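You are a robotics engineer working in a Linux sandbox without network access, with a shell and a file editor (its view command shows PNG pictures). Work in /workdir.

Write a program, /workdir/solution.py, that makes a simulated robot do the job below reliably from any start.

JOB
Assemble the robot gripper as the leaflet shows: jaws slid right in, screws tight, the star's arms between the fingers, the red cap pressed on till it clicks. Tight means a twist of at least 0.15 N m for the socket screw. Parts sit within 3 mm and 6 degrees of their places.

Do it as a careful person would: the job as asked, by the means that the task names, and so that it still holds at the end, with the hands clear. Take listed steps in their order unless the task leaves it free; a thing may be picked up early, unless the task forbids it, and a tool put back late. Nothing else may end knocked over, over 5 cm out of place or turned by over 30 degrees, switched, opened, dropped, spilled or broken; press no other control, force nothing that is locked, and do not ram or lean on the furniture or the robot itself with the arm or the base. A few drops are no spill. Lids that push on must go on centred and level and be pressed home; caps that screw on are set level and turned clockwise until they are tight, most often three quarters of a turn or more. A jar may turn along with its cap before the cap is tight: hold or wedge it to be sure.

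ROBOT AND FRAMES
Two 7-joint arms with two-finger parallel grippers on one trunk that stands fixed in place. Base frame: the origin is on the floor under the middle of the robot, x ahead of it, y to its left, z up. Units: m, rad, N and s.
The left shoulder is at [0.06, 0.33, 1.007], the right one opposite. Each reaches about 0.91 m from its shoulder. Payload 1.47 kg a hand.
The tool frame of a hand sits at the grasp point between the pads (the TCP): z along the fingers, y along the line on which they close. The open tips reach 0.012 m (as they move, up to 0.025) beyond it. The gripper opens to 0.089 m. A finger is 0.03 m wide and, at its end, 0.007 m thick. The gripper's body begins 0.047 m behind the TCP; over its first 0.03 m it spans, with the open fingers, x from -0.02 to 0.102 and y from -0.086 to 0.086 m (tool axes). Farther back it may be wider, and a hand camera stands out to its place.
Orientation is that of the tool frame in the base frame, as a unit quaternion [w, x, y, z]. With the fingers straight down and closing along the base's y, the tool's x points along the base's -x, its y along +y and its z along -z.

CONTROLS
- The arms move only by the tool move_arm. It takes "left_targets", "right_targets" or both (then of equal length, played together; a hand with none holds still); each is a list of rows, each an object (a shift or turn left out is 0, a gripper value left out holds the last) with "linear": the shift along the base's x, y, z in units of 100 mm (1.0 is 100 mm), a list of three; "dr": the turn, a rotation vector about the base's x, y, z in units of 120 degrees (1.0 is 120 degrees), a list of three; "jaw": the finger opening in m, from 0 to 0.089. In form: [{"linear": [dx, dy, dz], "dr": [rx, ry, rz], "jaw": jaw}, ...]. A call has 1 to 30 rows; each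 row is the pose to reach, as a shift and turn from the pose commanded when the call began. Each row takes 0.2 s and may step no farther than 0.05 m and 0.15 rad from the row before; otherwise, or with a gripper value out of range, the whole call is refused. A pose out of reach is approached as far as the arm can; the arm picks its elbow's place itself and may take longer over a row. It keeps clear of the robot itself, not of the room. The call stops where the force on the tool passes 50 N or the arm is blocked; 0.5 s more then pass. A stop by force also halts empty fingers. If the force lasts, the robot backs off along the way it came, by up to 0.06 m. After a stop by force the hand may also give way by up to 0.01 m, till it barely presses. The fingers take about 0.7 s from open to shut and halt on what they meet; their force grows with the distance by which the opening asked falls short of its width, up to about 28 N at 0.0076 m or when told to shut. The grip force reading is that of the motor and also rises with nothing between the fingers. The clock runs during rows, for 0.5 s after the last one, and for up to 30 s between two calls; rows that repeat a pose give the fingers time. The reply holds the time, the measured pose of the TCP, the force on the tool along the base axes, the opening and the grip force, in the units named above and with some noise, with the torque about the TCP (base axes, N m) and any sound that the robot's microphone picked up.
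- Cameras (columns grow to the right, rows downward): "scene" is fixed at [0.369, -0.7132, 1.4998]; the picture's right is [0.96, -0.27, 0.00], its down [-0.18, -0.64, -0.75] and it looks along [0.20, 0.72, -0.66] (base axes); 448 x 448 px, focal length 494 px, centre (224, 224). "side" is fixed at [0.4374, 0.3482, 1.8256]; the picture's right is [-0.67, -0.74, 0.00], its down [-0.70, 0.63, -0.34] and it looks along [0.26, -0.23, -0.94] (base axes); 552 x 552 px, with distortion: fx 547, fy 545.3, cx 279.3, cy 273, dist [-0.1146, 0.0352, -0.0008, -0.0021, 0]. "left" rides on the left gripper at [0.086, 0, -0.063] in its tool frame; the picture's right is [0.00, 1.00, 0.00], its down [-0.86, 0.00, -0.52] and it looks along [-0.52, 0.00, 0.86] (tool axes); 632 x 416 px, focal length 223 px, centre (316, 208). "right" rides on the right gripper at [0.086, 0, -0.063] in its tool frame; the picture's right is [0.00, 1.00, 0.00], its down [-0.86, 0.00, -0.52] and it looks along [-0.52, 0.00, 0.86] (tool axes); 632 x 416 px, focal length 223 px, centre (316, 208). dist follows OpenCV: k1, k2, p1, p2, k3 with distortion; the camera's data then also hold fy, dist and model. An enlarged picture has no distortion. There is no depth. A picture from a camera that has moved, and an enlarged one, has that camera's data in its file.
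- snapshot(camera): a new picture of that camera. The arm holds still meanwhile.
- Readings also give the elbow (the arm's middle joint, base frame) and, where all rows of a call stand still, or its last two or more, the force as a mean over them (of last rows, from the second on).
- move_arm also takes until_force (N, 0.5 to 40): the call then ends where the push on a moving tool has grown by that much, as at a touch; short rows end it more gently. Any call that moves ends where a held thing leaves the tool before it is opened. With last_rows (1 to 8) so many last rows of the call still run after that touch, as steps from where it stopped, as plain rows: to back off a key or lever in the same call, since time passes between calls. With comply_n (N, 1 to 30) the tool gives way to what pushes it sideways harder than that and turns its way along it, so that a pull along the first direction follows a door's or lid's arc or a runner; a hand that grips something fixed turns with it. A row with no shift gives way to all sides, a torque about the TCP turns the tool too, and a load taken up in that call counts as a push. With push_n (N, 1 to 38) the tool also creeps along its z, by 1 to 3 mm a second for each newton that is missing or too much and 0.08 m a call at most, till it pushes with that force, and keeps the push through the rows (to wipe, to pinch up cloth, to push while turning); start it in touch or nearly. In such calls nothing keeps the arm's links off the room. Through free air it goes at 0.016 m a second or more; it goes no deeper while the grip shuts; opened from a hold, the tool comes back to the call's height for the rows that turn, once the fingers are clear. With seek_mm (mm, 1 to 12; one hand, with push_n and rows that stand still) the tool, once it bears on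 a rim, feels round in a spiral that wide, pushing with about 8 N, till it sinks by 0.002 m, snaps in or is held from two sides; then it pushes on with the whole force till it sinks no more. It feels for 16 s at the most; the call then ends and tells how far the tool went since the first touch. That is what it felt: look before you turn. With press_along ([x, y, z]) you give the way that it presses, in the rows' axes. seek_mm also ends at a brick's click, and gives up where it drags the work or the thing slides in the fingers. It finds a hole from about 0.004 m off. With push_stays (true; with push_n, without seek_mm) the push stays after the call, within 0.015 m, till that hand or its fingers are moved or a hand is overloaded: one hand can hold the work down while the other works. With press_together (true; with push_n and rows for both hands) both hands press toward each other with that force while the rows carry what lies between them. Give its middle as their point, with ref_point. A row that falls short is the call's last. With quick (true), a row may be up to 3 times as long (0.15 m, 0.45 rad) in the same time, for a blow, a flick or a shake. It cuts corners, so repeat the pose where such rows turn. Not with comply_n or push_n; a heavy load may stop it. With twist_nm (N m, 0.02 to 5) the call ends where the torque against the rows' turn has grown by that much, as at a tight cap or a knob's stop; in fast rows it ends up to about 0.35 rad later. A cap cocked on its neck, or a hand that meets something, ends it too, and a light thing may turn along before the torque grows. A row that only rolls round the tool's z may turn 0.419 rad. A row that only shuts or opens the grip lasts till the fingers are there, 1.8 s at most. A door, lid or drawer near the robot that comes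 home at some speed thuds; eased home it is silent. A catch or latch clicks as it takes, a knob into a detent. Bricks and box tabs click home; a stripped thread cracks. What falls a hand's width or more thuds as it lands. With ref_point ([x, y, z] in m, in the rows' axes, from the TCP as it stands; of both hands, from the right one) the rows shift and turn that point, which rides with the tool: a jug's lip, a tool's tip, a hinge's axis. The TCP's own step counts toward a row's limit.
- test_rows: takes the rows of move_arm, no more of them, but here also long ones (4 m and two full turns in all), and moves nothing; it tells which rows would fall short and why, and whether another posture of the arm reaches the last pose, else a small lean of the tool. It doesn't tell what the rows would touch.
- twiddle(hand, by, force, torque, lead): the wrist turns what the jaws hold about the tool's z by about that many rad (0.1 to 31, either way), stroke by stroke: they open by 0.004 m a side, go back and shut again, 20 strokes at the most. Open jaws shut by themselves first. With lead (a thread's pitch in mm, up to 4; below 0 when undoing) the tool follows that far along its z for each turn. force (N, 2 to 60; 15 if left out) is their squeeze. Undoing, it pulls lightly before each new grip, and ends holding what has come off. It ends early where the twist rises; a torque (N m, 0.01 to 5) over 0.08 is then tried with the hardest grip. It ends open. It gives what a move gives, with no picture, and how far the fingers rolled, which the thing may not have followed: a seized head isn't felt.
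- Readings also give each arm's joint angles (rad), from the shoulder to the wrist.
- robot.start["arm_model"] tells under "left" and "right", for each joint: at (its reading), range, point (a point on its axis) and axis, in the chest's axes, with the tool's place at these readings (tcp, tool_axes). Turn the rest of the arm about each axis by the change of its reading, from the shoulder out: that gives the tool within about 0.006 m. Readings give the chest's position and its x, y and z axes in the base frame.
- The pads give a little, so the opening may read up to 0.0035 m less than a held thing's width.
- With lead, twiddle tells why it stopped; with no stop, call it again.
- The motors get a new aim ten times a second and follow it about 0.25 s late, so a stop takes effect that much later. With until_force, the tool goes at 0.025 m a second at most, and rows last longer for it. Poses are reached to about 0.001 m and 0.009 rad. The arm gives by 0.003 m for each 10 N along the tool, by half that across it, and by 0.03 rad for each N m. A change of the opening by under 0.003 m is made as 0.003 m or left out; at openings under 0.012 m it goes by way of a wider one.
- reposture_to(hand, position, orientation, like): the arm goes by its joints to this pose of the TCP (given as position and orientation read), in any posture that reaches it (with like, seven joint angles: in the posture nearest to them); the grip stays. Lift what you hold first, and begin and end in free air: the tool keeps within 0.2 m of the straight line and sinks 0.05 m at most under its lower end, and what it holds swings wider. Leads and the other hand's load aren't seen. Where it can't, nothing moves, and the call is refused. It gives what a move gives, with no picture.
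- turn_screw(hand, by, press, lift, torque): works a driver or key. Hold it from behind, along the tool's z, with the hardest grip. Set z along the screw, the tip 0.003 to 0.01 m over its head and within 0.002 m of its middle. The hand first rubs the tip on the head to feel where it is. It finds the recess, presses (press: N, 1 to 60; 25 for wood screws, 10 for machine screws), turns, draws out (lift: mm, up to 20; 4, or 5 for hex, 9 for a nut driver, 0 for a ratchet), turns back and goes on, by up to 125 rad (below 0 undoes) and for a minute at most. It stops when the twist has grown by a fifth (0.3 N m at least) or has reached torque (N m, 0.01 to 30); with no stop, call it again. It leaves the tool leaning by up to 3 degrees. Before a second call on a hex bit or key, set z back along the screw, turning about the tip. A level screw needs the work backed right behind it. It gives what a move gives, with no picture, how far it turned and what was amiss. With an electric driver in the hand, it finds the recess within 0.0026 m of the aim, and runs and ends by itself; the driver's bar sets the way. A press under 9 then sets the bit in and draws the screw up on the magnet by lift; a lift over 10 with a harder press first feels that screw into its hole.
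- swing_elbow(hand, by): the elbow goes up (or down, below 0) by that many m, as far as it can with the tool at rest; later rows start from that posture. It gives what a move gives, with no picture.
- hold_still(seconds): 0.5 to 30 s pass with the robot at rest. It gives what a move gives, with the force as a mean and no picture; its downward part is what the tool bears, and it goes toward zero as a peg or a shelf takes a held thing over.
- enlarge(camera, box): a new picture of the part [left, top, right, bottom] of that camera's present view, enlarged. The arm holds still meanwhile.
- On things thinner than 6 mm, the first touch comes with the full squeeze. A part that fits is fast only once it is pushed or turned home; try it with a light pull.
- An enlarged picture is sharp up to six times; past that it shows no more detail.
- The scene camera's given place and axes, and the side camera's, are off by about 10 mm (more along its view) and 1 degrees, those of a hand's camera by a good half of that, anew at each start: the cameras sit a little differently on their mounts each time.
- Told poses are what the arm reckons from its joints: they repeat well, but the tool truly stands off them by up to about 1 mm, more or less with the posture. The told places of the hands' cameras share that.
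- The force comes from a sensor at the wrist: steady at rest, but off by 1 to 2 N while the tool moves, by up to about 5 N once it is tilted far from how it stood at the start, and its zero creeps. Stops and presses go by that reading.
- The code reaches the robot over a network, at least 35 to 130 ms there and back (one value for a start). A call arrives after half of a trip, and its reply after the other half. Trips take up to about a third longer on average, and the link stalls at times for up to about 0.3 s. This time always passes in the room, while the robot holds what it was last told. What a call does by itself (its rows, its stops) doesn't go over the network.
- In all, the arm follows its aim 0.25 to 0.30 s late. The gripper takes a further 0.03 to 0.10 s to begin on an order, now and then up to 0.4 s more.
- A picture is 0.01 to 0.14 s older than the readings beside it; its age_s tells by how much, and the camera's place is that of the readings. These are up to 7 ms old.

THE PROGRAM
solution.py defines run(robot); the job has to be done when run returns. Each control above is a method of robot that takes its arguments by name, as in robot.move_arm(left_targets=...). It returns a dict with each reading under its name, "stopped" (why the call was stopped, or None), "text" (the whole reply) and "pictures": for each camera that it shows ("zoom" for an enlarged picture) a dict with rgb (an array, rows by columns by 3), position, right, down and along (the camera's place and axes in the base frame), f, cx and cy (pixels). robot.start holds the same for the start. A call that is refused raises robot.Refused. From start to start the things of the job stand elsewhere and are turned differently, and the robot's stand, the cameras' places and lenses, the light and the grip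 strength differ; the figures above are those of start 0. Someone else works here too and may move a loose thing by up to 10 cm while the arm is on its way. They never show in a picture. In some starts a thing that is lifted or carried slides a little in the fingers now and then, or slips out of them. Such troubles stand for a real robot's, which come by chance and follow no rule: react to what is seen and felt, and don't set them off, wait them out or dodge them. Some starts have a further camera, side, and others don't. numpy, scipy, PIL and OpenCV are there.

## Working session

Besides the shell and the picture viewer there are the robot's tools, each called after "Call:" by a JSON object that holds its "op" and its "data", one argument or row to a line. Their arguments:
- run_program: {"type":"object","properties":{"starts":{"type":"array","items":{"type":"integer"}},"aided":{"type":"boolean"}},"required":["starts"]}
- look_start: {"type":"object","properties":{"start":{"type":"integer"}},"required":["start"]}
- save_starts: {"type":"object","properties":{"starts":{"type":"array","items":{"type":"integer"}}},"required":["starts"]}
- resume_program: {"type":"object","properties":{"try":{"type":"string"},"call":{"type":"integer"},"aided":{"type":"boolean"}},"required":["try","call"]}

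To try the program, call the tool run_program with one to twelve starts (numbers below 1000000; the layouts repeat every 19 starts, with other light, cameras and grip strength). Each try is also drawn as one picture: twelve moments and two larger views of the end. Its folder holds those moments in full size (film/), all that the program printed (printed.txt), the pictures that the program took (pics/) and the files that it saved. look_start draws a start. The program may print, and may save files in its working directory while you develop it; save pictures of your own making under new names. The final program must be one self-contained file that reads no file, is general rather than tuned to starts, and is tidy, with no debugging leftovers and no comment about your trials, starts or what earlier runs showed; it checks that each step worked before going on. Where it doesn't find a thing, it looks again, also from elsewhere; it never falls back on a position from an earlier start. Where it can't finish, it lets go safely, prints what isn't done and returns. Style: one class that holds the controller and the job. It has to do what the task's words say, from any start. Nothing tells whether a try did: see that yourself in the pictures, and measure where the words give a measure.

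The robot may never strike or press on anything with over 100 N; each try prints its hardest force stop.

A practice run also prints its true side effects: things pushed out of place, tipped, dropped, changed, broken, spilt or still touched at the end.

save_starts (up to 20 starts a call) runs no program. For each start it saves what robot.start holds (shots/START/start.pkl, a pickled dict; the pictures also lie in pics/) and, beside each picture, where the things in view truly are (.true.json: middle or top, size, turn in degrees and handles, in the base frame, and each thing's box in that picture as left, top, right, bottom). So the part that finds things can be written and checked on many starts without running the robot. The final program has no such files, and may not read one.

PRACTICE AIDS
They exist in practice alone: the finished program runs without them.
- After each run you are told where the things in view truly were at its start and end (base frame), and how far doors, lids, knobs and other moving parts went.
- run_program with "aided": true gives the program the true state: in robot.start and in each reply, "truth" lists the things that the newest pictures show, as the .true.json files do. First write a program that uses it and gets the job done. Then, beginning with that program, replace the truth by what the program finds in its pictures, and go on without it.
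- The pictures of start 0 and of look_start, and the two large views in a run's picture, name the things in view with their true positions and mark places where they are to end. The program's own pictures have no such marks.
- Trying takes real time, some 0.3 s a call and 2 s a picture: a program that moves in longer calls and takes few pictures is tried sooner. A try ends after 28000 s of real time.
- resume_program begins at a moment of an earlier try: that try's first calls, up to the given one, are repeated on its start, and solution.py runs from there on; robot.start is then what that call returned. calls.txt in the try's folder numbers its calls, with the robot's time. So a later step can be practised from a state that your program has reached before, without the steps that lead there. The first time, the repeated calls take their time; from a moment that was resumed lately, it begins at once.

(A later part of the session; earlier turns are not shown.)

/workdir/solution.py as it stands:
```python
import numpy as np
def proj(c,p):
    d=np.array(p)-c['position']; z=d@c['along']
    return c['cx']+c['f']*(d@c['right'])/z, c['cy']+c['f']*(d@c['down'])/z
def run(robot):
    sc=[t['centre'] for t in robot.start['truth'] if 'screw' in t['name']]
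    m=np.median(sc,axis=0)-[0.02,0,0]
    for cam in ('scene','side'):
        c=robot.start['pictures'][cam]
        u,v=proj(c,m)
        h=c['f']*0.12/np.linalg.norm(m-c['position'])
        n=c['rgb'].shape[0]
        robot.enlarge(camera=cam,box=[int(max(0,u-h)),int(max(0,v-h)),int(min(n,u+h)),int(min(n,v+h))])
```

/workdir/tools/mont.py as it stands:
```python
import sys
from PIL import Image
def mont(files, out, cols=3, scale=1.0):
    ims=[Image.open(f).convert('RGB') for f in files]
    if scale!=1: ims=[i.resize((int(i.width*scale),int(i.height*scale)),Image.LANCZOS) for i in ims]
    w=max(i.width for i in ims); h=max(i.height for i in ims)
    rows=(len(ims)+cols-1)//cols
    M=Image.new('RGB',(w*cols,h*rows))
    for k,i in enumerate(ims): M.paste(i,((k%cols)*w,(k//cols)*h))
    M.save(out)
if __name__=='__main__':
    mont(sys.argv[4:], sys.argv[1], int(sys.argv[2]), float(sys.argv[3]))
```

Call:
{"op": "run_program", "data": {
  "starts": [2,3,6,8,9,11],
  "aided": true
}}

```text
start 2: the program ran to its end; ended at 0 s after 2 calls; force stops 0; side effects: none; picture: runs/003_start2/film.png
truly, at the start (base frame, m): bronze guide sleeve middle [0.761, -0.008, 0.752], turned -80.0 degrees; piston middle [0.725, -0.15, 0.796], turned -150.0 degrees; blue chip cover middle [0.623, -0.223, 0.748], turned 100.0 degrees; black base jaw middle [0.472, -0.011, 0.755], turned 3.0 degrees; dowel pin middle [0.417, -0.347, 0.751], turned 140.0 degrees; aluminium finger middle [0.695, 0.08, 0.771], turned -23.0 degrees; black base jaw middle [0.453, 0.062, 0.755], turned 157.0 degrees; dowel pin middle [0.405, -0.158, 0.751], turned -172.0 degrees; aluminium finger middle [0.598, 0.085, 0.771], turned 129.0 degrees; black base jaw middle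 [0.434, 0.161, 0.755], turned -128.0 degrees; dowel pin middle [0.591, -0.54, 0.751], turned 119.0 degrees; aluminium finger middle [0.69, 0.191, 0.771], turned -89.0 degrees; brass pusher star middle [0.609, -0.451, 0.747], turned -98.0 degrees; socket screw middle [0.533, -0.303, 0.756], turned 48.0 degrees; socket screw middle [0.515, -0.345, 0.758], turned -90.0 degrees; socket screw middle [0.515, -0.385, 0.758], turned -90.0 degrees
truly, at the end (base frame, m): bronze guide sleeve middle [0.761, -0.008, 0.752], turned -80.0 degrees; piston middle [0.725, -0.15, 0.796], turned -150.0 degrees; blue chip cover middle [0.623, -0.223, 0.748], turned 100.0 degrees; black base jaw middle [0.472, -0.011, 0.755], turned 3.0 degrees; dowel pin middle [0.417, -0.347, 0.751], turned 140.0 degrees; aluminium finger middle [0.695, 0.08, 0.771], turned -23.0 degrees; black base jaw middle [0.453, 0.062, 0.755], turned 157.0 degrees; dowel pin middle [0.405, -0.158, 0.751], turned -172.0 degrees; aluminium finger middle [0.598, 0.085, 0.771], turned 129.0 degrees; black base jaw middle [0.434, 0.161, 0.755], turned -128.0 degrees; dowel pin middle [0.591, -0.54, 0.751], turned 119.0 degrees; aluminium finger middle [0.69, 0.191, 0.771], turned -89.0 degrees; brass pusher star middle [0.609, -0.451, 0.747], turned -98.0 degrees; socket screw middle [0.533, -0.303, 0.756], turned 48.0 degrees; socket screw middle [0.515, -0.345, 0.758], turned -90.0 degrees; socket screw middle [0.515, -0.385, 0.758], turned -90.0 degrees

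start 3: the program ran to its end; ended at 0 s after 2 calls; force stops 0; side effects: none; picture: runs/003_start3/film.png
truly, at the start (base frame, m): bronze guide sleeve middle [0.394, 0.439, 0.752], turned -46.0 degrees; piston middle [0.675, 0.042, 0.796], turned 99.0 degrees; blue chip cover middle [0.356, 0.081, 0.748], turned 110.0 degrees; black base jaw middle [0.369, 0.156, 0.755], turned -156.0 degrees; dowel pin middle [0.389, -0.339, 0.745], turned 2.0 degrees; aluminium finger middle [0.618, 0.148, 0.771], turned -164.0 degrees; black base jaw middle [0.395, 0.223, 0.755], turned 118.0 degrees; dowel pin middle [0.529, -0.265, 0.751], turned -93.0 degrees; aluminium finger middle [0.593, 0.256, 0.771], turned 141.0 degrees; black base jaw middle [0.37, 0.306, 0.755], turned -119.0 degrees; dowel pin middle [0.375, 0.02, 0.751], turned -103.0 degrees; aluminium finger middle [0.484, 0.336, 0.771], turned -132.0 degrees; brass pusher star middle [0.49, -0.358, 0.747], turned -94.0 degrees; socket screw middle [0.415, -0.205, 0.758], turned -90.0 degrees; socket screw middle [0.415, -0.245, 0.758], turned -90.0 degrees; socket screw middle [0.415, -0.285, 0.758], turned -90.0 degrees
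truly, at the end (base frame, m): bronze guide sleeve middle [0.394, 0.439, 0.752], turned -46.0 degrees; piston middle [0.675, 0.042, 0.796], turned 99.0 degrees; blue chip cover middle [0.356, 0.081, 0.748], turned 110.0 degrees; black base jaw middle [0.369, 0.156, 0.755], turned -156.0 degrees; dowel pin middle [0.389, -0.339, 0.745], turned 2.0 degrees; aluminium finger middle [0.618, 0.148, 0.771], turned -164.0 degrees; black base jaw middle [0.395, 0.223, 0.755], turned 118.0 degrees; dowel pin middle [0.529, -0.265, 0.751], turned -93.0 degrees; aluminium finger middle [0.593, 0.256, 0.771], turned 141.0 degrees; black base jaw middle [0.37, 0.306, 0.755], turned -119.0 degrees; dowel pin middle [0.375, 0.02, 0.751], turned -103.0 degrees; aluminium finger middle [0.484, 0.336, 0.771], turned -132.0 degrees; brass pusher star middle [0.49, -0.358, 0.747], turned -94.0 degrees; socket screw middle [0.415, -0.205, 0.758], turned -90.0 degrees; socket screw middle [0.415, -0.245, 0.758], turned -90.0 degrees; socket screw middle [0.415, -0.285, 0.758], turned -90.0 degrees

start 6: the program ran to its end; ended at 0 s after 2 calls; force stops 0; side effects: none; picture: runs/003_start6/film.png
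truly, at the start (base frame, m): bronze guide sleeve middle [0.741, 0.01, 0.752], turned -46.0 degrees; piston middle [0.47, -0.053, 0.796], turned 119.0 degrees; blue chip cover middle [0.733, -0.197, 0.748], turned -40.0 degrees; black base jaw middle [0.441, 0.087, 0.755], turned -10.0 degrees; dowel pin middle [0.394, -0.09, 0.751], turned 57.0 degrees; aluminium finger middle [0.683, 0.089, 0.771], turned 15.0 degrees; black base jaw middle [0.514, 0.087, 0.755], turned 120.0 degrees; dowel pin middle [0.491, -0.116, 0.751], turned 173.0 degrees; aluminium finger middle [0.586, 0.114, 0.771], turned 136.0 degrees; black base jaw middle [0.538, 0.229, 0.755], turned -92.0 degrees; dowel pin middle [0.692, -0.507, 0.751], turned 92.0 degrees; aluminium finger middle [0.688, 0.204, 0.771], turned -108.0 degrees; brass pusher star middle [0.602, -0.475, 0.747], turned -92.0 degrees; socket screw middle [0.52, -0.262, 0.745], turned 170.0 degrees; socket screw middle [0.515, -0.345, 0.758], turned -90.0 degrees; socket screw middle [0.515, -0.385, 0.758], turned -90.0 degrees
truly, at the end (base frame, m): bronze guide sleeve middle [0.741, 0.01, 0.752], turned -46.0 degrees; piston middle [0.47, -0.053, 0.796], turned 119.0 degrees; blue chip cover middle [0.733, -0.197, 0.748], turned -40.0 degrees; black base jaw middle [0.441, 0.087, 0.755], turned -10.0 degrees; dowel pin middle [0.394, -0.09, 0.751], turned 57.0 degrees; aluminium finger middle [0.683, 0.089, 0.771], turned 15.0 degrees; black base jaw middle [0.514, 0.087, 0.755], turned 120.0 degrees; dowel pin middle [0.491, -0.116, 0.751], turned 173.0 degrees; aluminium finger middle [0.586, 0.114, 0.771], turned 136.0 degrees; black base jaw middle [0.538, 0.229, 0.755], turned -92.0 degrees; dowel pin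 middle [0.692, -0.507, 0.751], turned 92.0 degrees; aluminium finger middle [0.688, 0.204, 0.771], turned -108.0 degrees; brass pusher star middle [0.602, -0.475, 0.747], turned -92.0 degrees; socket screw middle [0.52, -0.262, 0.745], turned 170.0 degrees; socket screw middle [0.515, -0.345, 0.758], turned -90.0 degrees; socket screw middle [0.515, -0.385, 0.758], turned -90.0 degrees

start 8: the program ran to its end; ended at 0 s after 2 calls; force stops 0; side effects: none; picture: runs/003_start8/film.png
truly, at the start (base frame, m): bronze guide sleeve middle [0.687, 0.053, 0.752], turned 21.0 degrees; piston middle [0.725, 0.188, 0.796], turned -73.0 degrees; blue chip cover middle [0.685, -0.076, 0.748], turned -169.0 degrees; black base jaw middle [0.506, 0.116, 0.755], turned -15.0 degrees; dowel pin middle [0.381, 0.083, 0.751], turned 159.0 degrees; aluminium finger middle [0.569, 0.179, 0.771], turned -32.0 degrees; black base jaw middle [0.466, 0.22, 0.755], turned 115.0 degrees; dowel pin middle [0.431, -0.146, 0.751], turned 88.0 degrees; aluminium finger middle [0.552, 0.245, 0.771], turned 91.0 degrees; black base jaw middle [0.445, 0.344, 0.755], turned -150.0 degrees; dowel pin middle [0.61, -0.363, 0.751], turned 59.0 degrees; aluminium finger middle [0.568, 0.38, 0.771], turned 43.0 degrees; brass pusher star middle [0.526, -0.392, 0.747], turned -77.0 degrees; socket screw middle [0.465, -0.205, 0.758], turned -90.0 degrees; socket screw middle [0.465, -0.245, 0.758], turned -90.0 degrees; socket screw middle [0.47, -0.307, 0.756], turned -120.0 degrees
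truly, at the end (base frame, m): bronze guide sleeve middle [0.687, 0.053, 0.752], turned 21.0 degrees; piston middle [0.725, 0.188, 0.796], turned -73.0 degrees; blue chip cover middle [0.685, -0.076, 0.748], turned -169.0 degrees; black base jaw middle [0.506, 0.116, 0.755], turned -15.0 degrees; dowel pin middle [0.381, 0.083, 0.751], turned 159.0 degrees; aluminium finger middle [0.569, 0.179, 0.771], turned -32.0 degrees; black base jaw middle [0.466, 0.22, 0.755], turned 115.0 degrees; dowel pin middle [0.431, -0.146, 0.751], turned 88.0 degrees; aluminium finger middle [0.552, 0.245, 0.771], turned 91.0 degrees; black base jaw middle [0.445, 0.344, 0.755], turned -150.0 degrees; dowel pin middle [0.61, -0.363, 0.751], turned 59.0 degrees; aluminium finger middle [0.568, 0.38, 0.771], turned 43.0 degrees; brass pusher star middle [0.526, -0.392, 0.747], turned -77.0 degrees; socket screw middle [0.465, -0.205, 0.758], turned -90.0 degrees; socket screw middle [0.465, -0.245, 0.758], turned -90.0 degrees; socket screw middle [0.47, -0.307, 0.756], turned -120.0 degrees

start 9: the program ran to its end; ended at 0 s after 2 calls; force stops 0; side effects: none; picture: runs/003_start9/film.png
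truly, at the start (base frame, m): bronze guide sleeve middle [0.483, 0.502, 0.752], turned 24.0 degrees; piston middle [0.668, -0.106, 0.796], turned -142.0 degrees; blue chip cover middle [0.601, 0.172, 0.748], turned 142.0 degrees; black base jaw middle [0.39, 0.183, 0.755], turned -8.0 degrees; dowel pin middle [0.615, -0.246, 0.751], turned -16.0 degrees; aluminium finger middle [0.595, 0.26, 0.771], turned 154.0 degrees; black base jaw middle [0.488, 0.206, 0.755], turned 107.0 degrees; dowel pin middle [0.502, -0.226, 0.751], turned -63.0 degrees; aluminium finger middle [0.641, 0.346, 0.771], turned 111.0 degrees; black base jaw middle [0.424, 0.401, 0.755], turned -93.0 degrees; dowel pin middle [0.369, -0.142, 0.751], turned 7.0 degrees; aluminium finger middle [0.601, 0.417, 0.771], turned -142.0 degrees; brass pusher star middle [0.571, -0.349, 0.747], turned -116.0 degrees; socket screw middle [0.465, -0.155, 0.758], turned -90.0 degrees; socket screw middle [0.484, -0.187, 0.756], turned -37.0 degrees; socket screw middle [0.465, -0.235, 0.758], turned -90.0 degrees
truly, at the end (base frame, m): bronze guide sleeve middle [0.483, 0.502, 0.752], turned 24.0 degrees; piston middle [0.668, -0.106, 0.796], turned -142.0 degrees; blue chip cover middle [0.601, 0.172, 0.748], turned 142.0 degrees; black base jaw middle [0.39, 0.183, 0.755], turned -8.0 degrees; dowel pin middle [0.615, -0.246, 0.751], turned -16.0 degrees; aluminium finger middle [0.595, 0.26, 0.771], turned 154.0 degrees; black base jaw middle [0.488, 0.206, 0.755], turned 107.0 degrees; dowel pin middle [0.502, -0.226, 0.751], turned -63.0 degrees; aluminium finger middle [0.641, 0.346, 0.771], turned 111.0 degrees; black base jaw middle [0.424, 0.401, 0.755], turned -93.0 degrees; dowel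 pin middle [0.369, -0.142, 0.751], turned 7.0 degrees; aluminium finger middle [0.601, 0.417, 0.771], turned -142.0 degrees; brass pusher star middle [0.571, -0.349, 0.747], turned -116.0 degrees; socket screw middle [0.465, -0.155, 0.758], turned -90.0 degrees; socket screw middle [0.484, -0.187, 0.756], turned -37.0 degrees; socket screw middle [0.465, -0.235, 0.758], turned -90.0 degrees

start 11: the program ran to its end; ended at 0 s after 2 calls; force stops 0; side effects: none; picture: runs/003_start11/film.png
truly, at the start (base frame, m): bronze guide sleeve middle [0.59, 0.179, 0.752], turned -99.0 degrees; piston middle [0.54, 0.035, 0.796], turned 142.0 degrees; blue chip cover middle [0.765, 0.163, 0.748], turned -103.0 degrees; black base jaw middle [0.596, 0.243, 0.755], turned -6.0 degrees; dowel pin middle [0.535, -0.089, 0.751], turned -134.0 degrees; aluminium finger middle [0.68, 0.247, 0.771], turned 31.0 degrees; black base jaw middle [0.492, 0.232, 0.755], turned 87.0 degrees; dowel pin middle [0.464, -0.129, 0.751], turned 62.0 degrees; aluminium finger middle [0.766, 0.272, 0.771], turned 84.0 degrees; black base jaw middle [0.527, 0.307, 0.755], turned -107.0 degrees; dowel pin middle [0.759, -0.079, 0.751], turned 153.0 degrees; aluminium finger middle [0.692, 0.429, 0.771], turned -101.0 degrees; brass pusher star middle [0.653, -0.29, 0.747], turned -10.0 degrees; socket screw middle [0.55, -0.135, 0.758], turned -71.0 degrees; socket screw middle [0.565, -0.195, 0.758], turned -90.0 degrees; socket screw middle [0.565, -0.235, 0.758], turned -90.0 degrees
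truly, at the end (base frame, m): bronze guide sleeve middle [0.59, 0.179, 0.752], turned -99.0 degrees; piston middle [0.54, 0.035, 0.796], turned 142.0 degrees; blue chip cover middle [0.765, 0.163, 0.748], turned -103.0 degrees; black base jaw middle [0.596, 0.243, 0.755], turned -6.0 degrees; dowel pin middle [0.535, -0.089, 0.751], turned -134.0 degrees; aluminium finger middle [0.68, 0.247, 0.771], turned 31.0 degrees; black base jaw middle [0.492, 0.232, 0.755], turned 87.0 degrees; dowel pin middle [0.464, -0.129, 0.751], turned 62.0 degrees; aluminium finger middle [0.766, 0.272, 0.771], turned 84.0 degrees; black base jaw middle [0.527, 0.307, 0.755], turned -107.0 degrees; dowel pin middle [0.759, -0.079, 0.751], turned 153.0 degrees; aluminium finger middle [0.692, 0.429, 0.771], turned -101.0 degrees; brass pusher star middle [0.653, -0.29, 0.747], turned -10.0 degrees; socket screw middle [0.55, -0.135, 0.758], turned -71.0 degrees; socket screw middle [0.565, -0.195, 0.758], turned -90.0 degrees; socket screw middle [0.565, -0.235, 0.758], turned -90.0 degrees
```

```bash
cd /workdir; python3 tools/mont.py v/a.png 4 0.8 $(for i in 2 3 6 8 9 11; do echo runs/003_start$i/pics/00[12]_zoom.png; done)
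```

```text
(no output)
```

View /workdir/v/a.png

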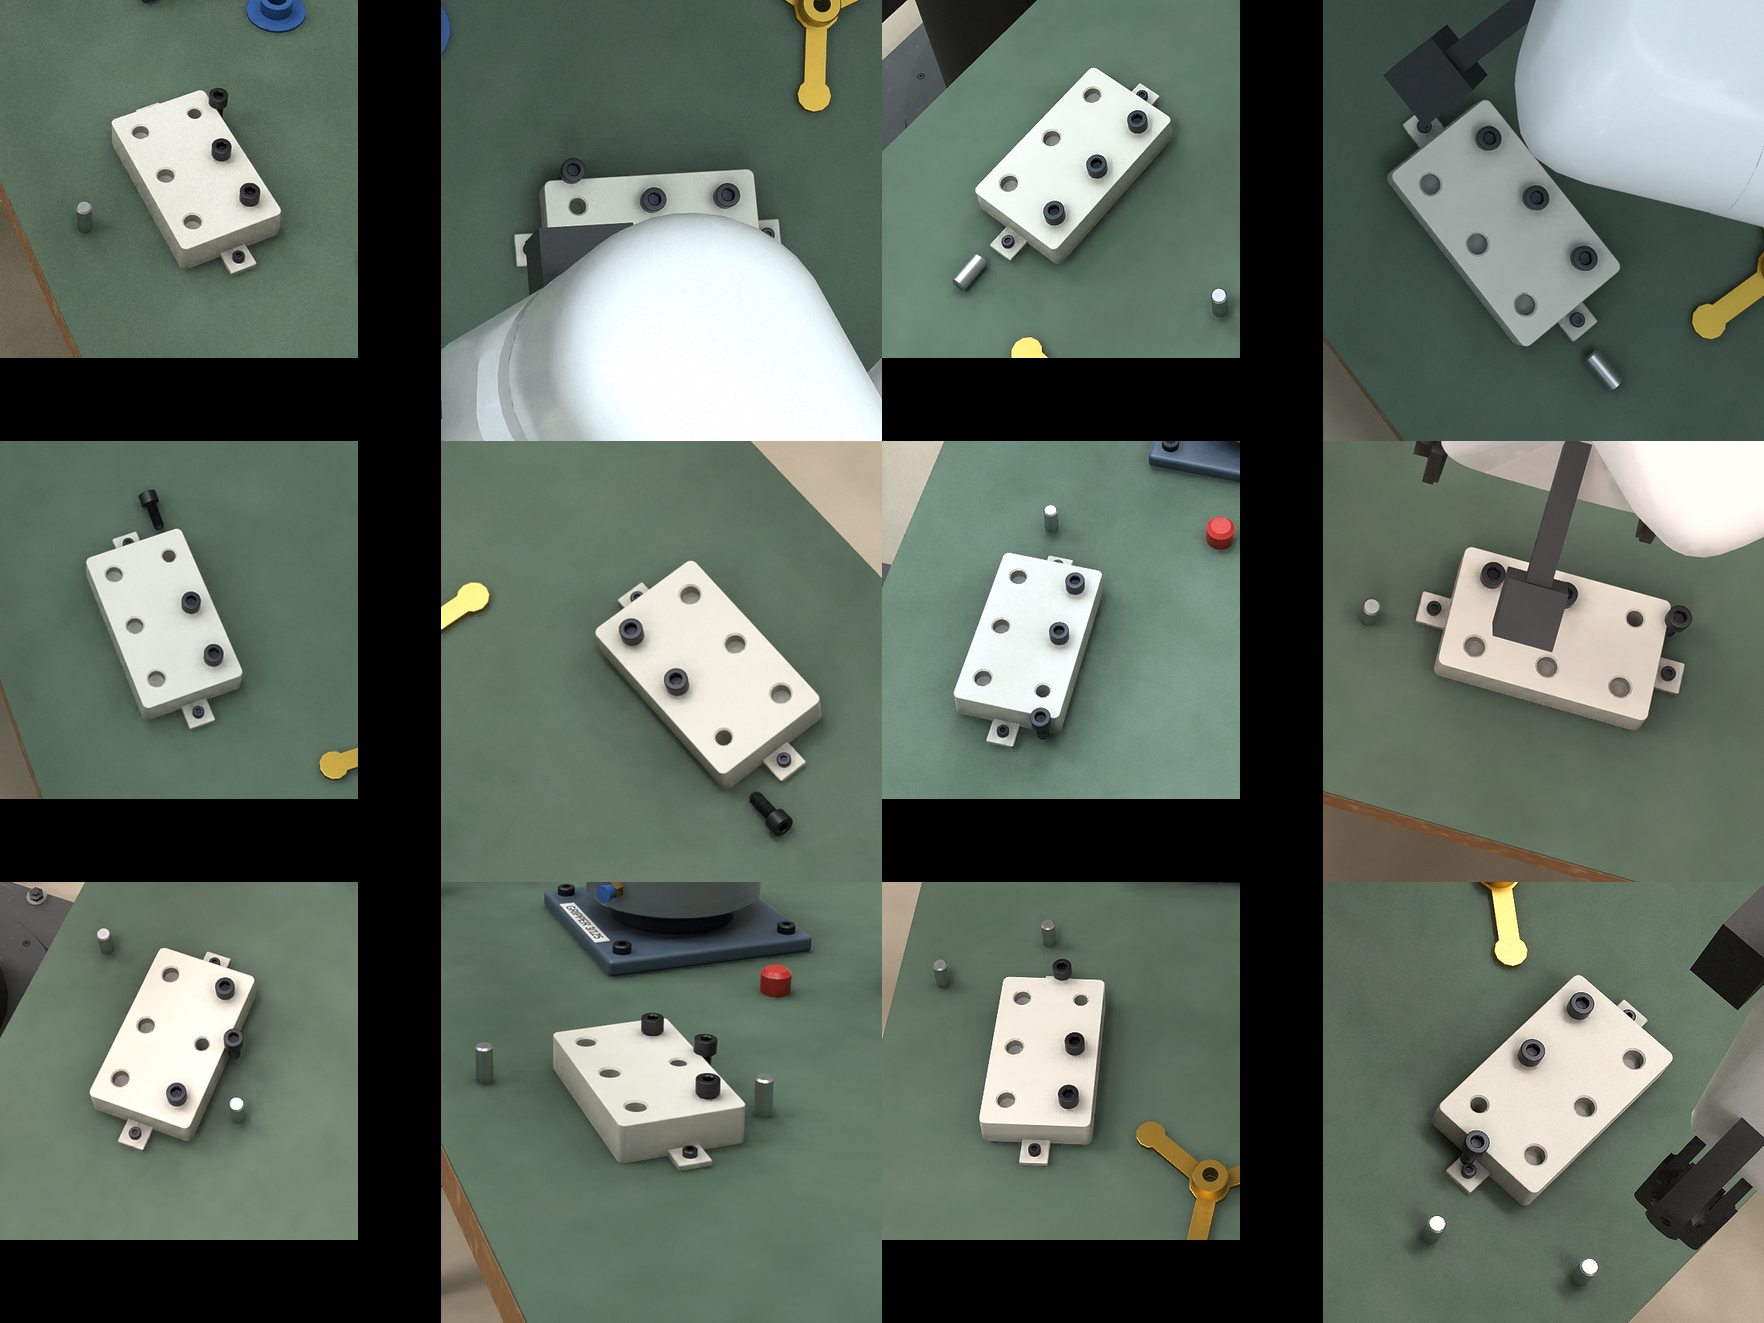

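```bash
cd /workdir; cat > tools/cam.py <<'EOF'
import json, numpy as np
from PIL import Image
def load(p):
    c=json.load(open(p.replace('.png','.json'))); c['rgb']=np.array(Image.open(p).convert('RGB'))
    for k in ('position','right','down','along'): c[k]=np.array(c[k])
    return c
def ray(c,u,v): return c['along']+c['right']*(u-c['cx'])/c['f']+c['down']*(v-c['cy'])/c['f']
def onz(c,u,v,z):
    d=ray(c,u,v); return c['position']+d*(z-c['position'][2])/d[2]
def proj(c,p):
    d=np.array(p)-c['position']; z=d@c['along']
    return c['cx']+c['f']*(d@c['right'])/z, c['cy']+c['f']*(d@c['down'])/z
EOF
python3 - <<'EOF'
import sys; sys.path.insert(0,'tools')
from cam import *
np.set_printoptions(precision=4,suppress=True)
c=load('runs/002_start0/pics/008_zoom.png')
P=np.array([onz(c,u,v,0.757) for u,v in [(80,227),(283,441),(502,250),(298,42)]]); print(P,P.mean(0))
print(onz(c,210,501,0.851))
c=load('runs/002_start0/pics/013_zoom.png')
print(onz(c,1267-1104,893-552,0.754), onz(c,1408-1104,712-552,0.79))
EOF
cat > base.py <<'EOF'
import time, pickle, os
import numpy as np
from scipy.spatial.transform import Rotation as Rot
np.set_printoptions(precision=4,suppress=True,linewidth=200)
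DOWN=np.diag([-1.,1,-1])
def rz(a): return Rot.from_rotvec([0,0,a]).as_matrix()
def ry(a): return Rot.from_rotvec([0,a,0]).as_matrix()
def rx(a): return Rot.from_rotvec([a,0,0]).as_matrix()
def q2R(q): return Rot.from_quat([q[1],q[2],q[3],q[0]]).as_matrix()
class Dev:
    def __init__(s,robot):
        s.r=robot; s.last=robot.start; s.log=[]
        s.p={h:np.array(s.last[h+'_position']) for h in ('left','right')}
        s.R={h:q2R(s.last[h+'_orientation']) for h in ('left','right')}
    def go(s,h,p=None,R=None,jaw=None,step=0.04,**kw):
        p=s.p[h] if p is None else np.array(p,float); R=s.R[h] if R is None else R
        d=p-s.p[h]; w=Rot.from_matrix(R@s.R[h].T).as_rotvec()
        n=int(max(1,np.ceil(np.linalg.norm(d)/step),np.ceil(np.linalg.norm(w)/0.14)))
        rows=[dict(linear=list(d*10*(k+1)/n),dr=list(w/(2*np.pi/3)*(k+1)/n)) for k in range(n)]
        if jaw is not None: rows[0]['jaw']=jaw
        t=time.time()
        s.last=s.r.move_arm(**{h+'_targets':rows},**kw)
        s.dt=time.time()-t
        s.p[h]=p; s.R[h]=R
        e=np.array(s.last[h+'_position'])-p
        if s.last['stopped'] or np.linalg.norm(e)>0.003:
            print('STOP',s.last['stopped'],e); s.p[h]=np.array(s.last[h+'_position']); s.R[h]=q2R(s.last[h+'_orientation'])
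        return s.last
    def pic(s,h,box=None,tag=''):
        t=time.time()
        r=s.r.snapshot(camera=h) if box is None else s.r.enlarge(camera=h,box=box)
        s.dt=time.time()-t
        c=list(r['pictures'].values())[0]
        s.log.append(dict(cam=h,box=box,tag=tag,pic=c,read={k:v for k,v in s.last.items() if k not in('pictures','text')},truth=r.get('truth')))
        return r
    def zoom(s,h,pt,size,tag=''):
        if h in s.p:
            Rc=s.R[h]@np.array([[0,1,0],[-0.8564,0,-0.5163],[-0.5163,0,0.8564]]).T; pc=s.p[h]+s.R[h]@[0.086,0,-0.063]; f=223.4; W,H=632,416
        else:
            c=s.r.start['pictures'][h] if h in s.r.start['pictures'] else s.fixed[h]
            Rc=np.array([c['right'],c['down'],c['along']]).T; pc=np.array(c['position']); f=c['f']; H,W=c['rgb'].shape[:2]
        d=Rc.T@(np.array(pt)-pc); u=W/2+f*d[0]/d[2]; v=H/2+f*d[1]/d[2]
        hh=min(H/2,f*size/2/d[2]); hw=hh*W/H
        u=np.clip(u,hw,W-hw); v=np.clip(v,hh,H-hh)
        return s.pic(h,[int(u-hw),int(v-hh),int(u+hw),int(v+hh)],tag)
    def save(s): pickle.dump(s.log,open('log.pkl','wb'))
EOF
cat base.py > solution.py; cat >> solution.py <<'EOF'
def run(robot):
    d=Dev(robot)
    print(os.getcwd(), [m for m in dir(robot) if not m.startswith('_')])
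    H=np.array([0.645,0.05,0.80])
    r=d.go('left',[0.60,0.05,0.96],DOWN); print(d.dt,r['text'],list(r['pictures']))
    print({k:v for k,v in r.items() if k not in ('text','truth','pictures')})
    r=d.pic('left'); print(d.dt,r['text'],{k:v for k,v in r['pictures']['left'].items() if k!='rgb'})
    r=d.zoom('left',H,0.18); print(d.dt,r['text'],{k:v for k,v in r['pictures']['zoom'].items() if k!='rgb'})
    for yaw in (0,-1.5,-3,-1.5,0,1.0):
        r=d.go('left',[0.63,0.05,0.92],rz(yaw)@DOWN); print(yaw,d.dt,r['clock'],r['left_position'],r['left_joint angles'])
        d.zoom('left',H,0.18)
    d.pic('left')
    r=d.go('left',jaw=0.0); print(d.dt,r['clock'],r['left_gripper_width'],r['left_gripper_force'])
    d.pic('left')
    d.zoom('scene',[0.63,0.05,0.97],0.25)
    d.save()
EOF
```

```text
[[ 0.7197  0.1165  0.757 ]
 [ 0.5968  0.1165  0.757 ]
 [ 0.5952 -0.0063  0.757 ]
 [ 0.7195 -0.0077  0.757 ]] [0.6578 0.0547 0.757 ]
[0.5843 0.1721 0.851 ]
[ 0.6484 -0.3151  0.754 ] [ 0.7617 -0.2471  0.79  ]
```

Call:
{"op": "run_program", "data": {
  "starts": [0],
  "aided": true
}}

```text
start 0: the program ran to its end; ended at 18 s after 19 calls; force stops 0; side effects: none; picture: runs/004_start0/film.png
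truly, at the start (base frame, m): bronze guide sleeve middle [0.858, 0.381, 0.752], turned 159.0 degrees; piston middle [0.586, 0.166, 0.796], turned 48.0 degrees; blue chip cover middle [0.808, 0.148, 0.748], turned -140.0 degrees; black base jaw middle [0.505, 0.173, 0.755], turned -1.0 degrees; dowel pin middle [0.686, -0.154, 0.751], turned 35.0 degrees; aluminium finger middle [0.678, 0.248, 0.771], turned -7.0 degrees; black base jaw middle [0.485, 0.232, 0.755], turned 133.0 degrees; dowel pin middle [0.443, -0.107, 0.751], turned 35.0 degrees; aluminium finger middle [0.739, 0.216, 0.771], turned 106.0 degrees; black base jaw middle [0.527, 0.331, 0.755], turned -100.0 degrees; dowel pin middle [0.496, -0.056, 0.751], turned 56.0 degrees; aluminium finger middle [0.631, 0.308, 0.771], turned -158.0 degrees; brass pusher star middle [0.657, -0.287, 0.747], turned 142.0 degrees; socket screw middle [0.565, -0.155, 0.758], turned -90.0 degrees; socket screw middle [0.565, -0.195, 0.758], turned -90.0 degrees; socket screw middle [0.565, -0.235, 0.758], turned -90.0 degrees
truly, at the end (base frame, m): bronze guide sleeve middle [0.858, 0.381, 0.752], turned 159.0 degrees; piston middle [0.586, 0.166, 0.796], turned 48.0 degrees; blue chip cover middle [0.808, 0.148, 0.748], turned -140.0 degrees; black base jaw middle [0.505, 0.173, 0.755], turned -1.0 degrees; dowel pin middle [0.686, -0.154, 0.751], turned 35.0 degrees; aluminium finger middle [0.678, 0.248, 0.771], turned -7.0 degrees; black base jaw middle [0.485, 0.232, 0.755], turned 133.0 degrees; dowel pin middle [0.443, -0.107, 0.751], turned 35.0 degrees; aluminium finger middle [0.739, 0.216, 0.771], turned 106.0 degrees; black base jaw middle [0.527, 0.331, 0.755], turned -100.0 degrees; dowel pin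 middle [0.496, -0.056, 0.751], turned 56.0 degrees; aluminium finger middle [0.631, 0.308, 0.771], turned -158.0 degrees; brass pusher star middle [0.657, -0.287, 0.747], turned 142.0 degrees; socket screw middle [0.565, -0.155, 0.758], turned -90.0 degrees; socket screw middle [0.565, -0.195, 0.758], turned -90.0 degrees; socket screw middle [0.565, -0.235, 0.758], turned -90.0 degrees
ight_ft_force: [-0.1, 0.0, -0.3]
right_torque: [0.01, -0.02, 0.0]
right_gripper_width: 0.0887
right_gripper_force: 0.1
right_joint angles: [0.983, -0.318, -0.302, 1.916, -0.094, 1.531, -2.442]
right_elbow: [0.0491, -0.3751, 1.3011]
left joints allow a turn about the tool's z of: [0.873, -5.411]
chest position: [-0.0, 0.0, 1.007]
chest axes: [[1.0, -0.0002, 0.0], [0.0002, 1.0, 0.0], [0.0, 0.0, 1.0]] []
{'stopped': None, 'clock': 2.3, 'left_position': [0.6, 0.0503, 0.9608], 'left_orientation': [0.0, 0.001, 1.0, 0.003], 'left_ft_force': [0.4, 0.2, 0.0], 'left_torque': [-0.04, 0.02, 0.01], 'left_gripper_width': 0.0887, 'left_gripper_force': 0.1, 'left_joint angles': [2.911, -0.752, -2.054, 1.368, -0.663, 1.408, -2.299], 'left_elbow': [0.2831, 0.3339, 1.204], 'right_position': [0.3761, -0.11, 1.1178], 'right_orientation': [0.0, 0.001, 1.0, 0.0], 'right_ft_force': [-0.1, 0.0, -0.3], 'right_torque': [0.01, -0.02, 0.0], 'right_gripper_width': 0.0887, 'right_gripper_force': 0.1, 'right_joint angles': [0.983, -0.318, -0.302, 1.916, -0.094, 1.531, -2.442], 'right_elbow': [0.0491, -0.3751, 1.3011], "left joints allow a turn about the tool's z of": [0.873, -5.411], 'chest position': [-0.0, 0.0, 1.007], 'chest axes': [[1.0, -0.0002, 0.0], [0.0002, 1.0, 0.0], [0.0, 0.0, 1.0]]}
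1.0006365776062012 taken {'position': array([0.5141, 0.0508, 1.0223]), 'right': array([0.0032, 1.    , 0.0059]), 'down': array([ 0.8567, -0.0058,  0.5158]), 'along': array([ 0.5158,  0.0035, -0.8567]), 'f': 223.4, 'cx': 316.0, 'cy': 208.0, 'age_s': 0.111}
0.8038849830627441 2.67 times; it has an f, cx and cy of its own {'position': array([0.5142, 0.0509, 1.0226]), 'right': array([0.0027, 1.    , 0.0056]), 'down': array([ 0.8556, -0.0051,  0.5176]), 'along': array([ 0.5176,  0.0033, -0.8556]), 'f': 595.8, 'cx': 317.3, 'cy': 216.0, 'age_s': 0.121}
0 1.0652856826782227 3.7 [0.6293, 0.0497, 0.9199] [2.985, -0.853, -2.133, 1.286, -0.714, 1.37, -2.325]
-1.5 1.5524344444274902 6.4 [0.6275, 0.0506, 0.9195] [2.908, -1.51, -1.196, 1.258, -1.632, 1.943, -3.061]
-3 0.6569492816925049 7.4 [0.6273, 0.0503, 0.9194] [2.909, -1.508, -1.196, 1.258, -1.63, 1.943, -3.061]
-1.5 1.8420414924621582 10.3 [0.6277, 0.0502, 0.9199] [2.916, -1.504, -1.197, 1.248, -1.634, 1.948, -1.564]
0 1.8508973121643066 13.3 [0.6276, 0.0508, 0.9195] [2.927, -1.532, -1.157, 1.248, -1.672, 1.977, -0.065]
1.0 2.1508829593658447 15.7 [0.6271, 0.0503, 0.9194] [2.934, -1.555, -1.127, 1.251, -1.702, 1.997, 0.932]
1.3297691345214844 17.4 0.0 22.6
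```

```bash
cd /workdir; head -c 700 runs/004_start0/printed.txt; ls runs/004_start0 runs/004_start0/pics | tr '\n' ' '; P=runs/004_start0/pics; python3 tools/mont.py v/a.png 2 1 $P/001_left.png $P/003_zoom.png $P/004_zoom.png $P/007_zoom.png $P/009_left.png $P/010_left.png $P/011_zoom.png runs/004_start0/film/06*
```

```text
/workdir/runs/004_start0 ['Refused', 'start']
1.788588047027588 clock: 2.3
left_position: [0.6, 0.0503, 0.9608]
left_orientation: [0.0, 0.001, 1.0, 0.003]
left_ft_force: [0.4, 0.2, 0.0]
left_torque: [-0.04, 0.02, 0.01]
left_gripper_width: 0.0887
left_gripper_force: 0.1
left_joint angles: [2.911, -0.752, -2.054, 1.368, -0.663, 1.408, -2.299]
left_elbow: [0.2831, 0.3339, 1.204]
right_position: [0.3761, -0.11, 1.1178]
right_orientation: [0.0, 0.001, 1.0, 0.0]
right_ft_force: [-0.1, 0.0, -0.3]
right_torque: [0.01, -0.02, 0.0]
right_gripper_width: 0.0887
right_gripper_force: 0.1
right_joint angles: [0.983, -0.318, -0.302, 1.916, -0.094, 1.531, -2.442]
right_elbow: [0.0491, -0.3751, 1.3011]
left jruns/004_start0: calls.txt film film.png log.pkl pics printed.txt solution.py  runs/004_start0/pics: 000_left.json 000_left.png 000_right.json 000_right.png 000_scene.json 000_scene.png 000_side.json 000_side.png 002_left.json 002_left.png 003_zoom.json 003_zoom.png 005_zoom.json 005_zoom.png 008_zoom.json 008_zoom.png 010_zoom.json 010_zoom.png 012_zoom.json 012_zoom.png 015_zoom.json 015_zoom.png 017_zoom.json 017_zoom.png 018_left.json 018_left.png 020_left.json 020_left.png 021_zoom.json 021_zoom.png Traceback (most recent call last):
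  File "/workdir/tools/mont.py", line 12, in <module>
    mont(sys.argv[4:], sys.argv[1], int(sys.argv[2]), float(sys.argv[3]))
    ~~~~^^^^^^^^^^^^^^^^^^^^^^^^^^^^^^^^^^^^^^^^^^^^^^^^^^^^^^^^^^^^^^^^^
  File "/workdir/tools/mont.py", line 4, in mont
    ims=[Image.open(f).convert('RGB') for f in files]
         ~~~~~~~~~~^^^
    fp = builtins.open(filename, "rb")
FileNotFoundError: [Errno 2] No such file or directory: 'runs/004_start0/pics/001_left.png'
```

View /workdir/v/a.png

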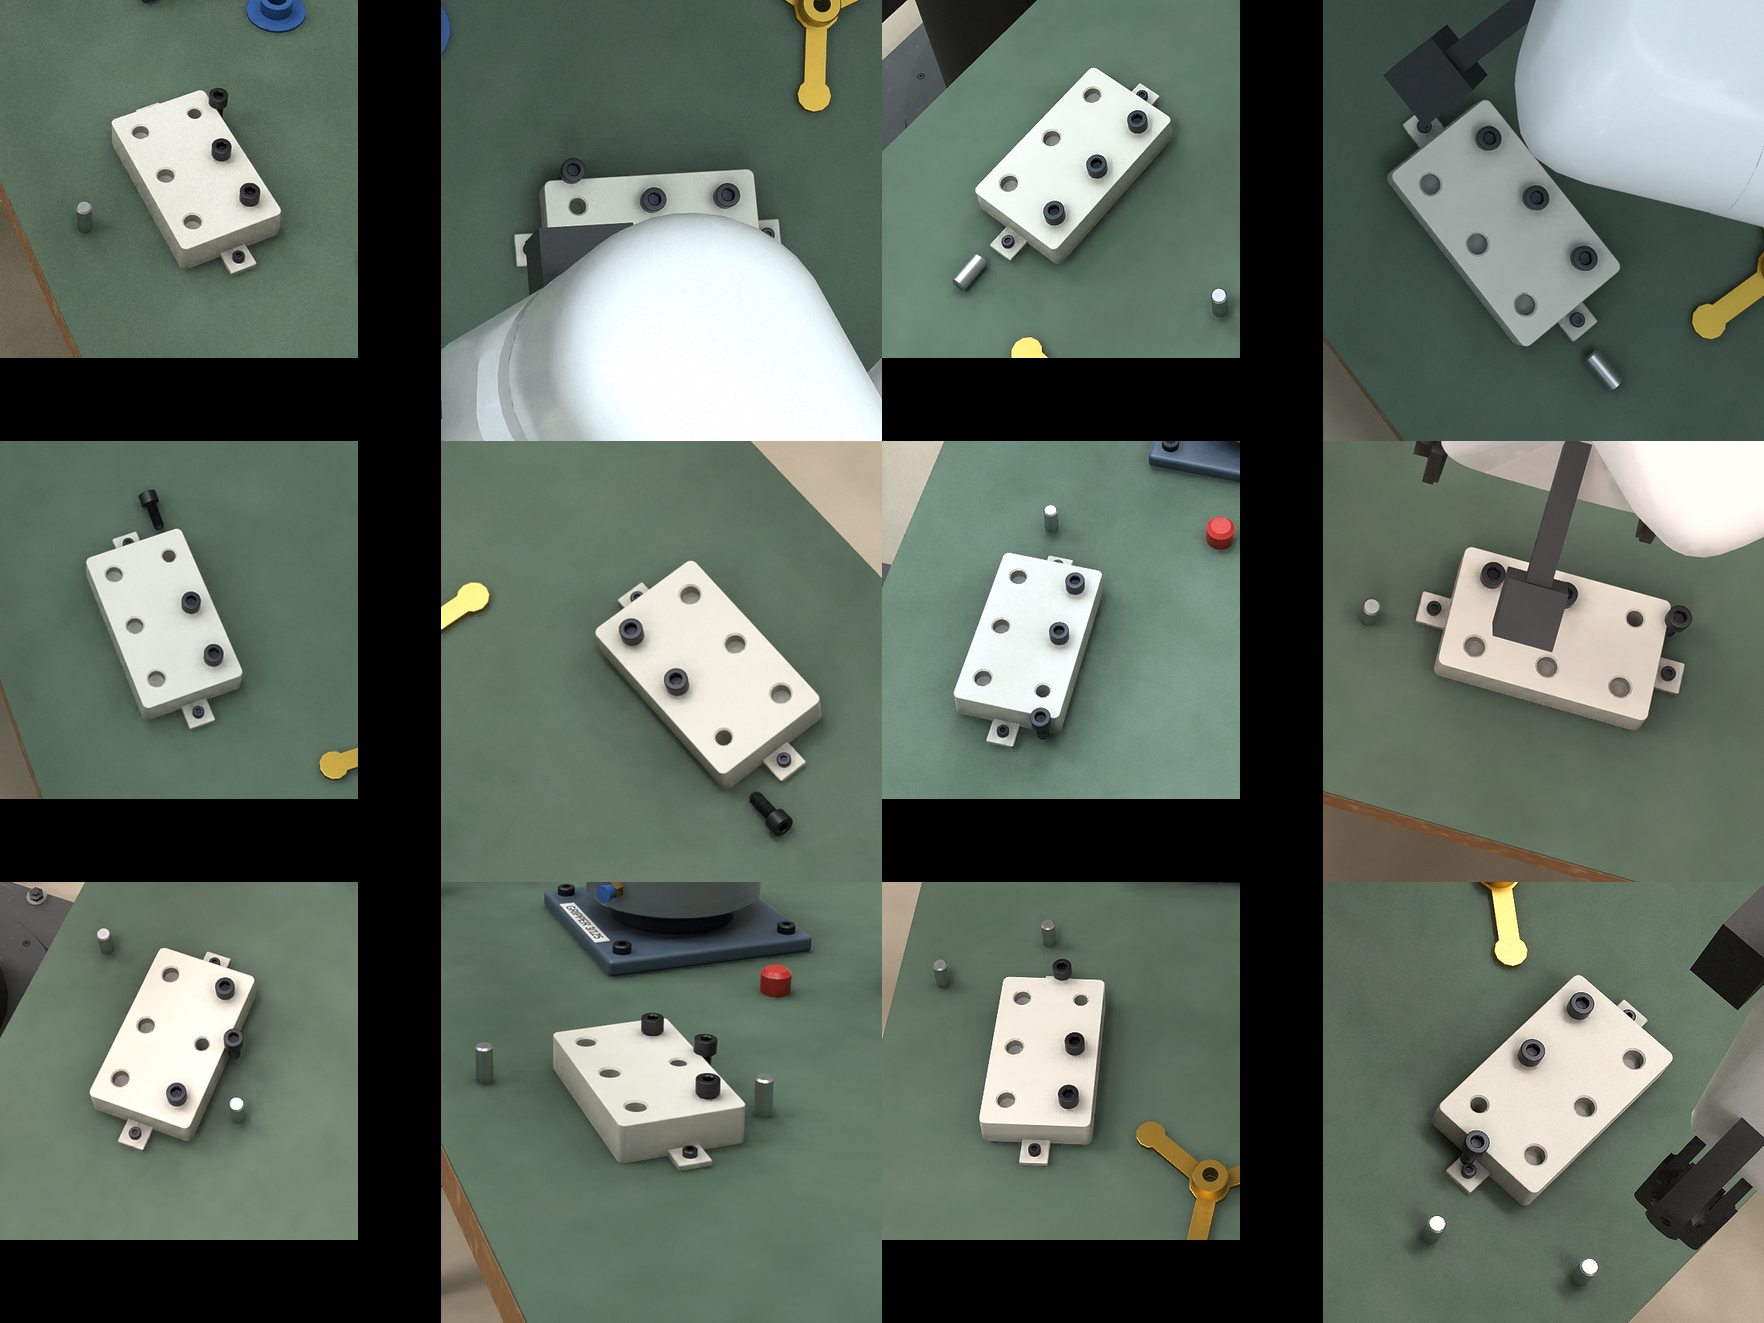

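```bash
cd /workdir; P=runs/004_start0/pics; python3 tools/mont.py v/a.png 2 1 $P/002_left.png $P/005_zoom.png $P/008_zoom.png $P/017_zoom.png $P/020_left.png $P/021_zoom.png; cat runs/004_start0/calls.txt | tr '\n' ';'
```

```text
1 2.3 s move_arm;2 2.4 s snapshot;3 2.5 s enlarge;4 3.7 s move_arm;5 3.8 s enlarge;6 6.4 s move_arm;7 6.5 s enlarge;8 7.4 s move_arm;9 7.5 s enlarge;10 10.3 s move_arm;11 10.4 s enlarge;12 13.3 s move_arm;13 13.4 s enlarge;14 15.7 s move_arm;15 15.8 s enlarge;16 15.9 s snapshot;17 17.4 s move_arm;18 17.4 s snapshot;19 17.6 s enlarge;
```

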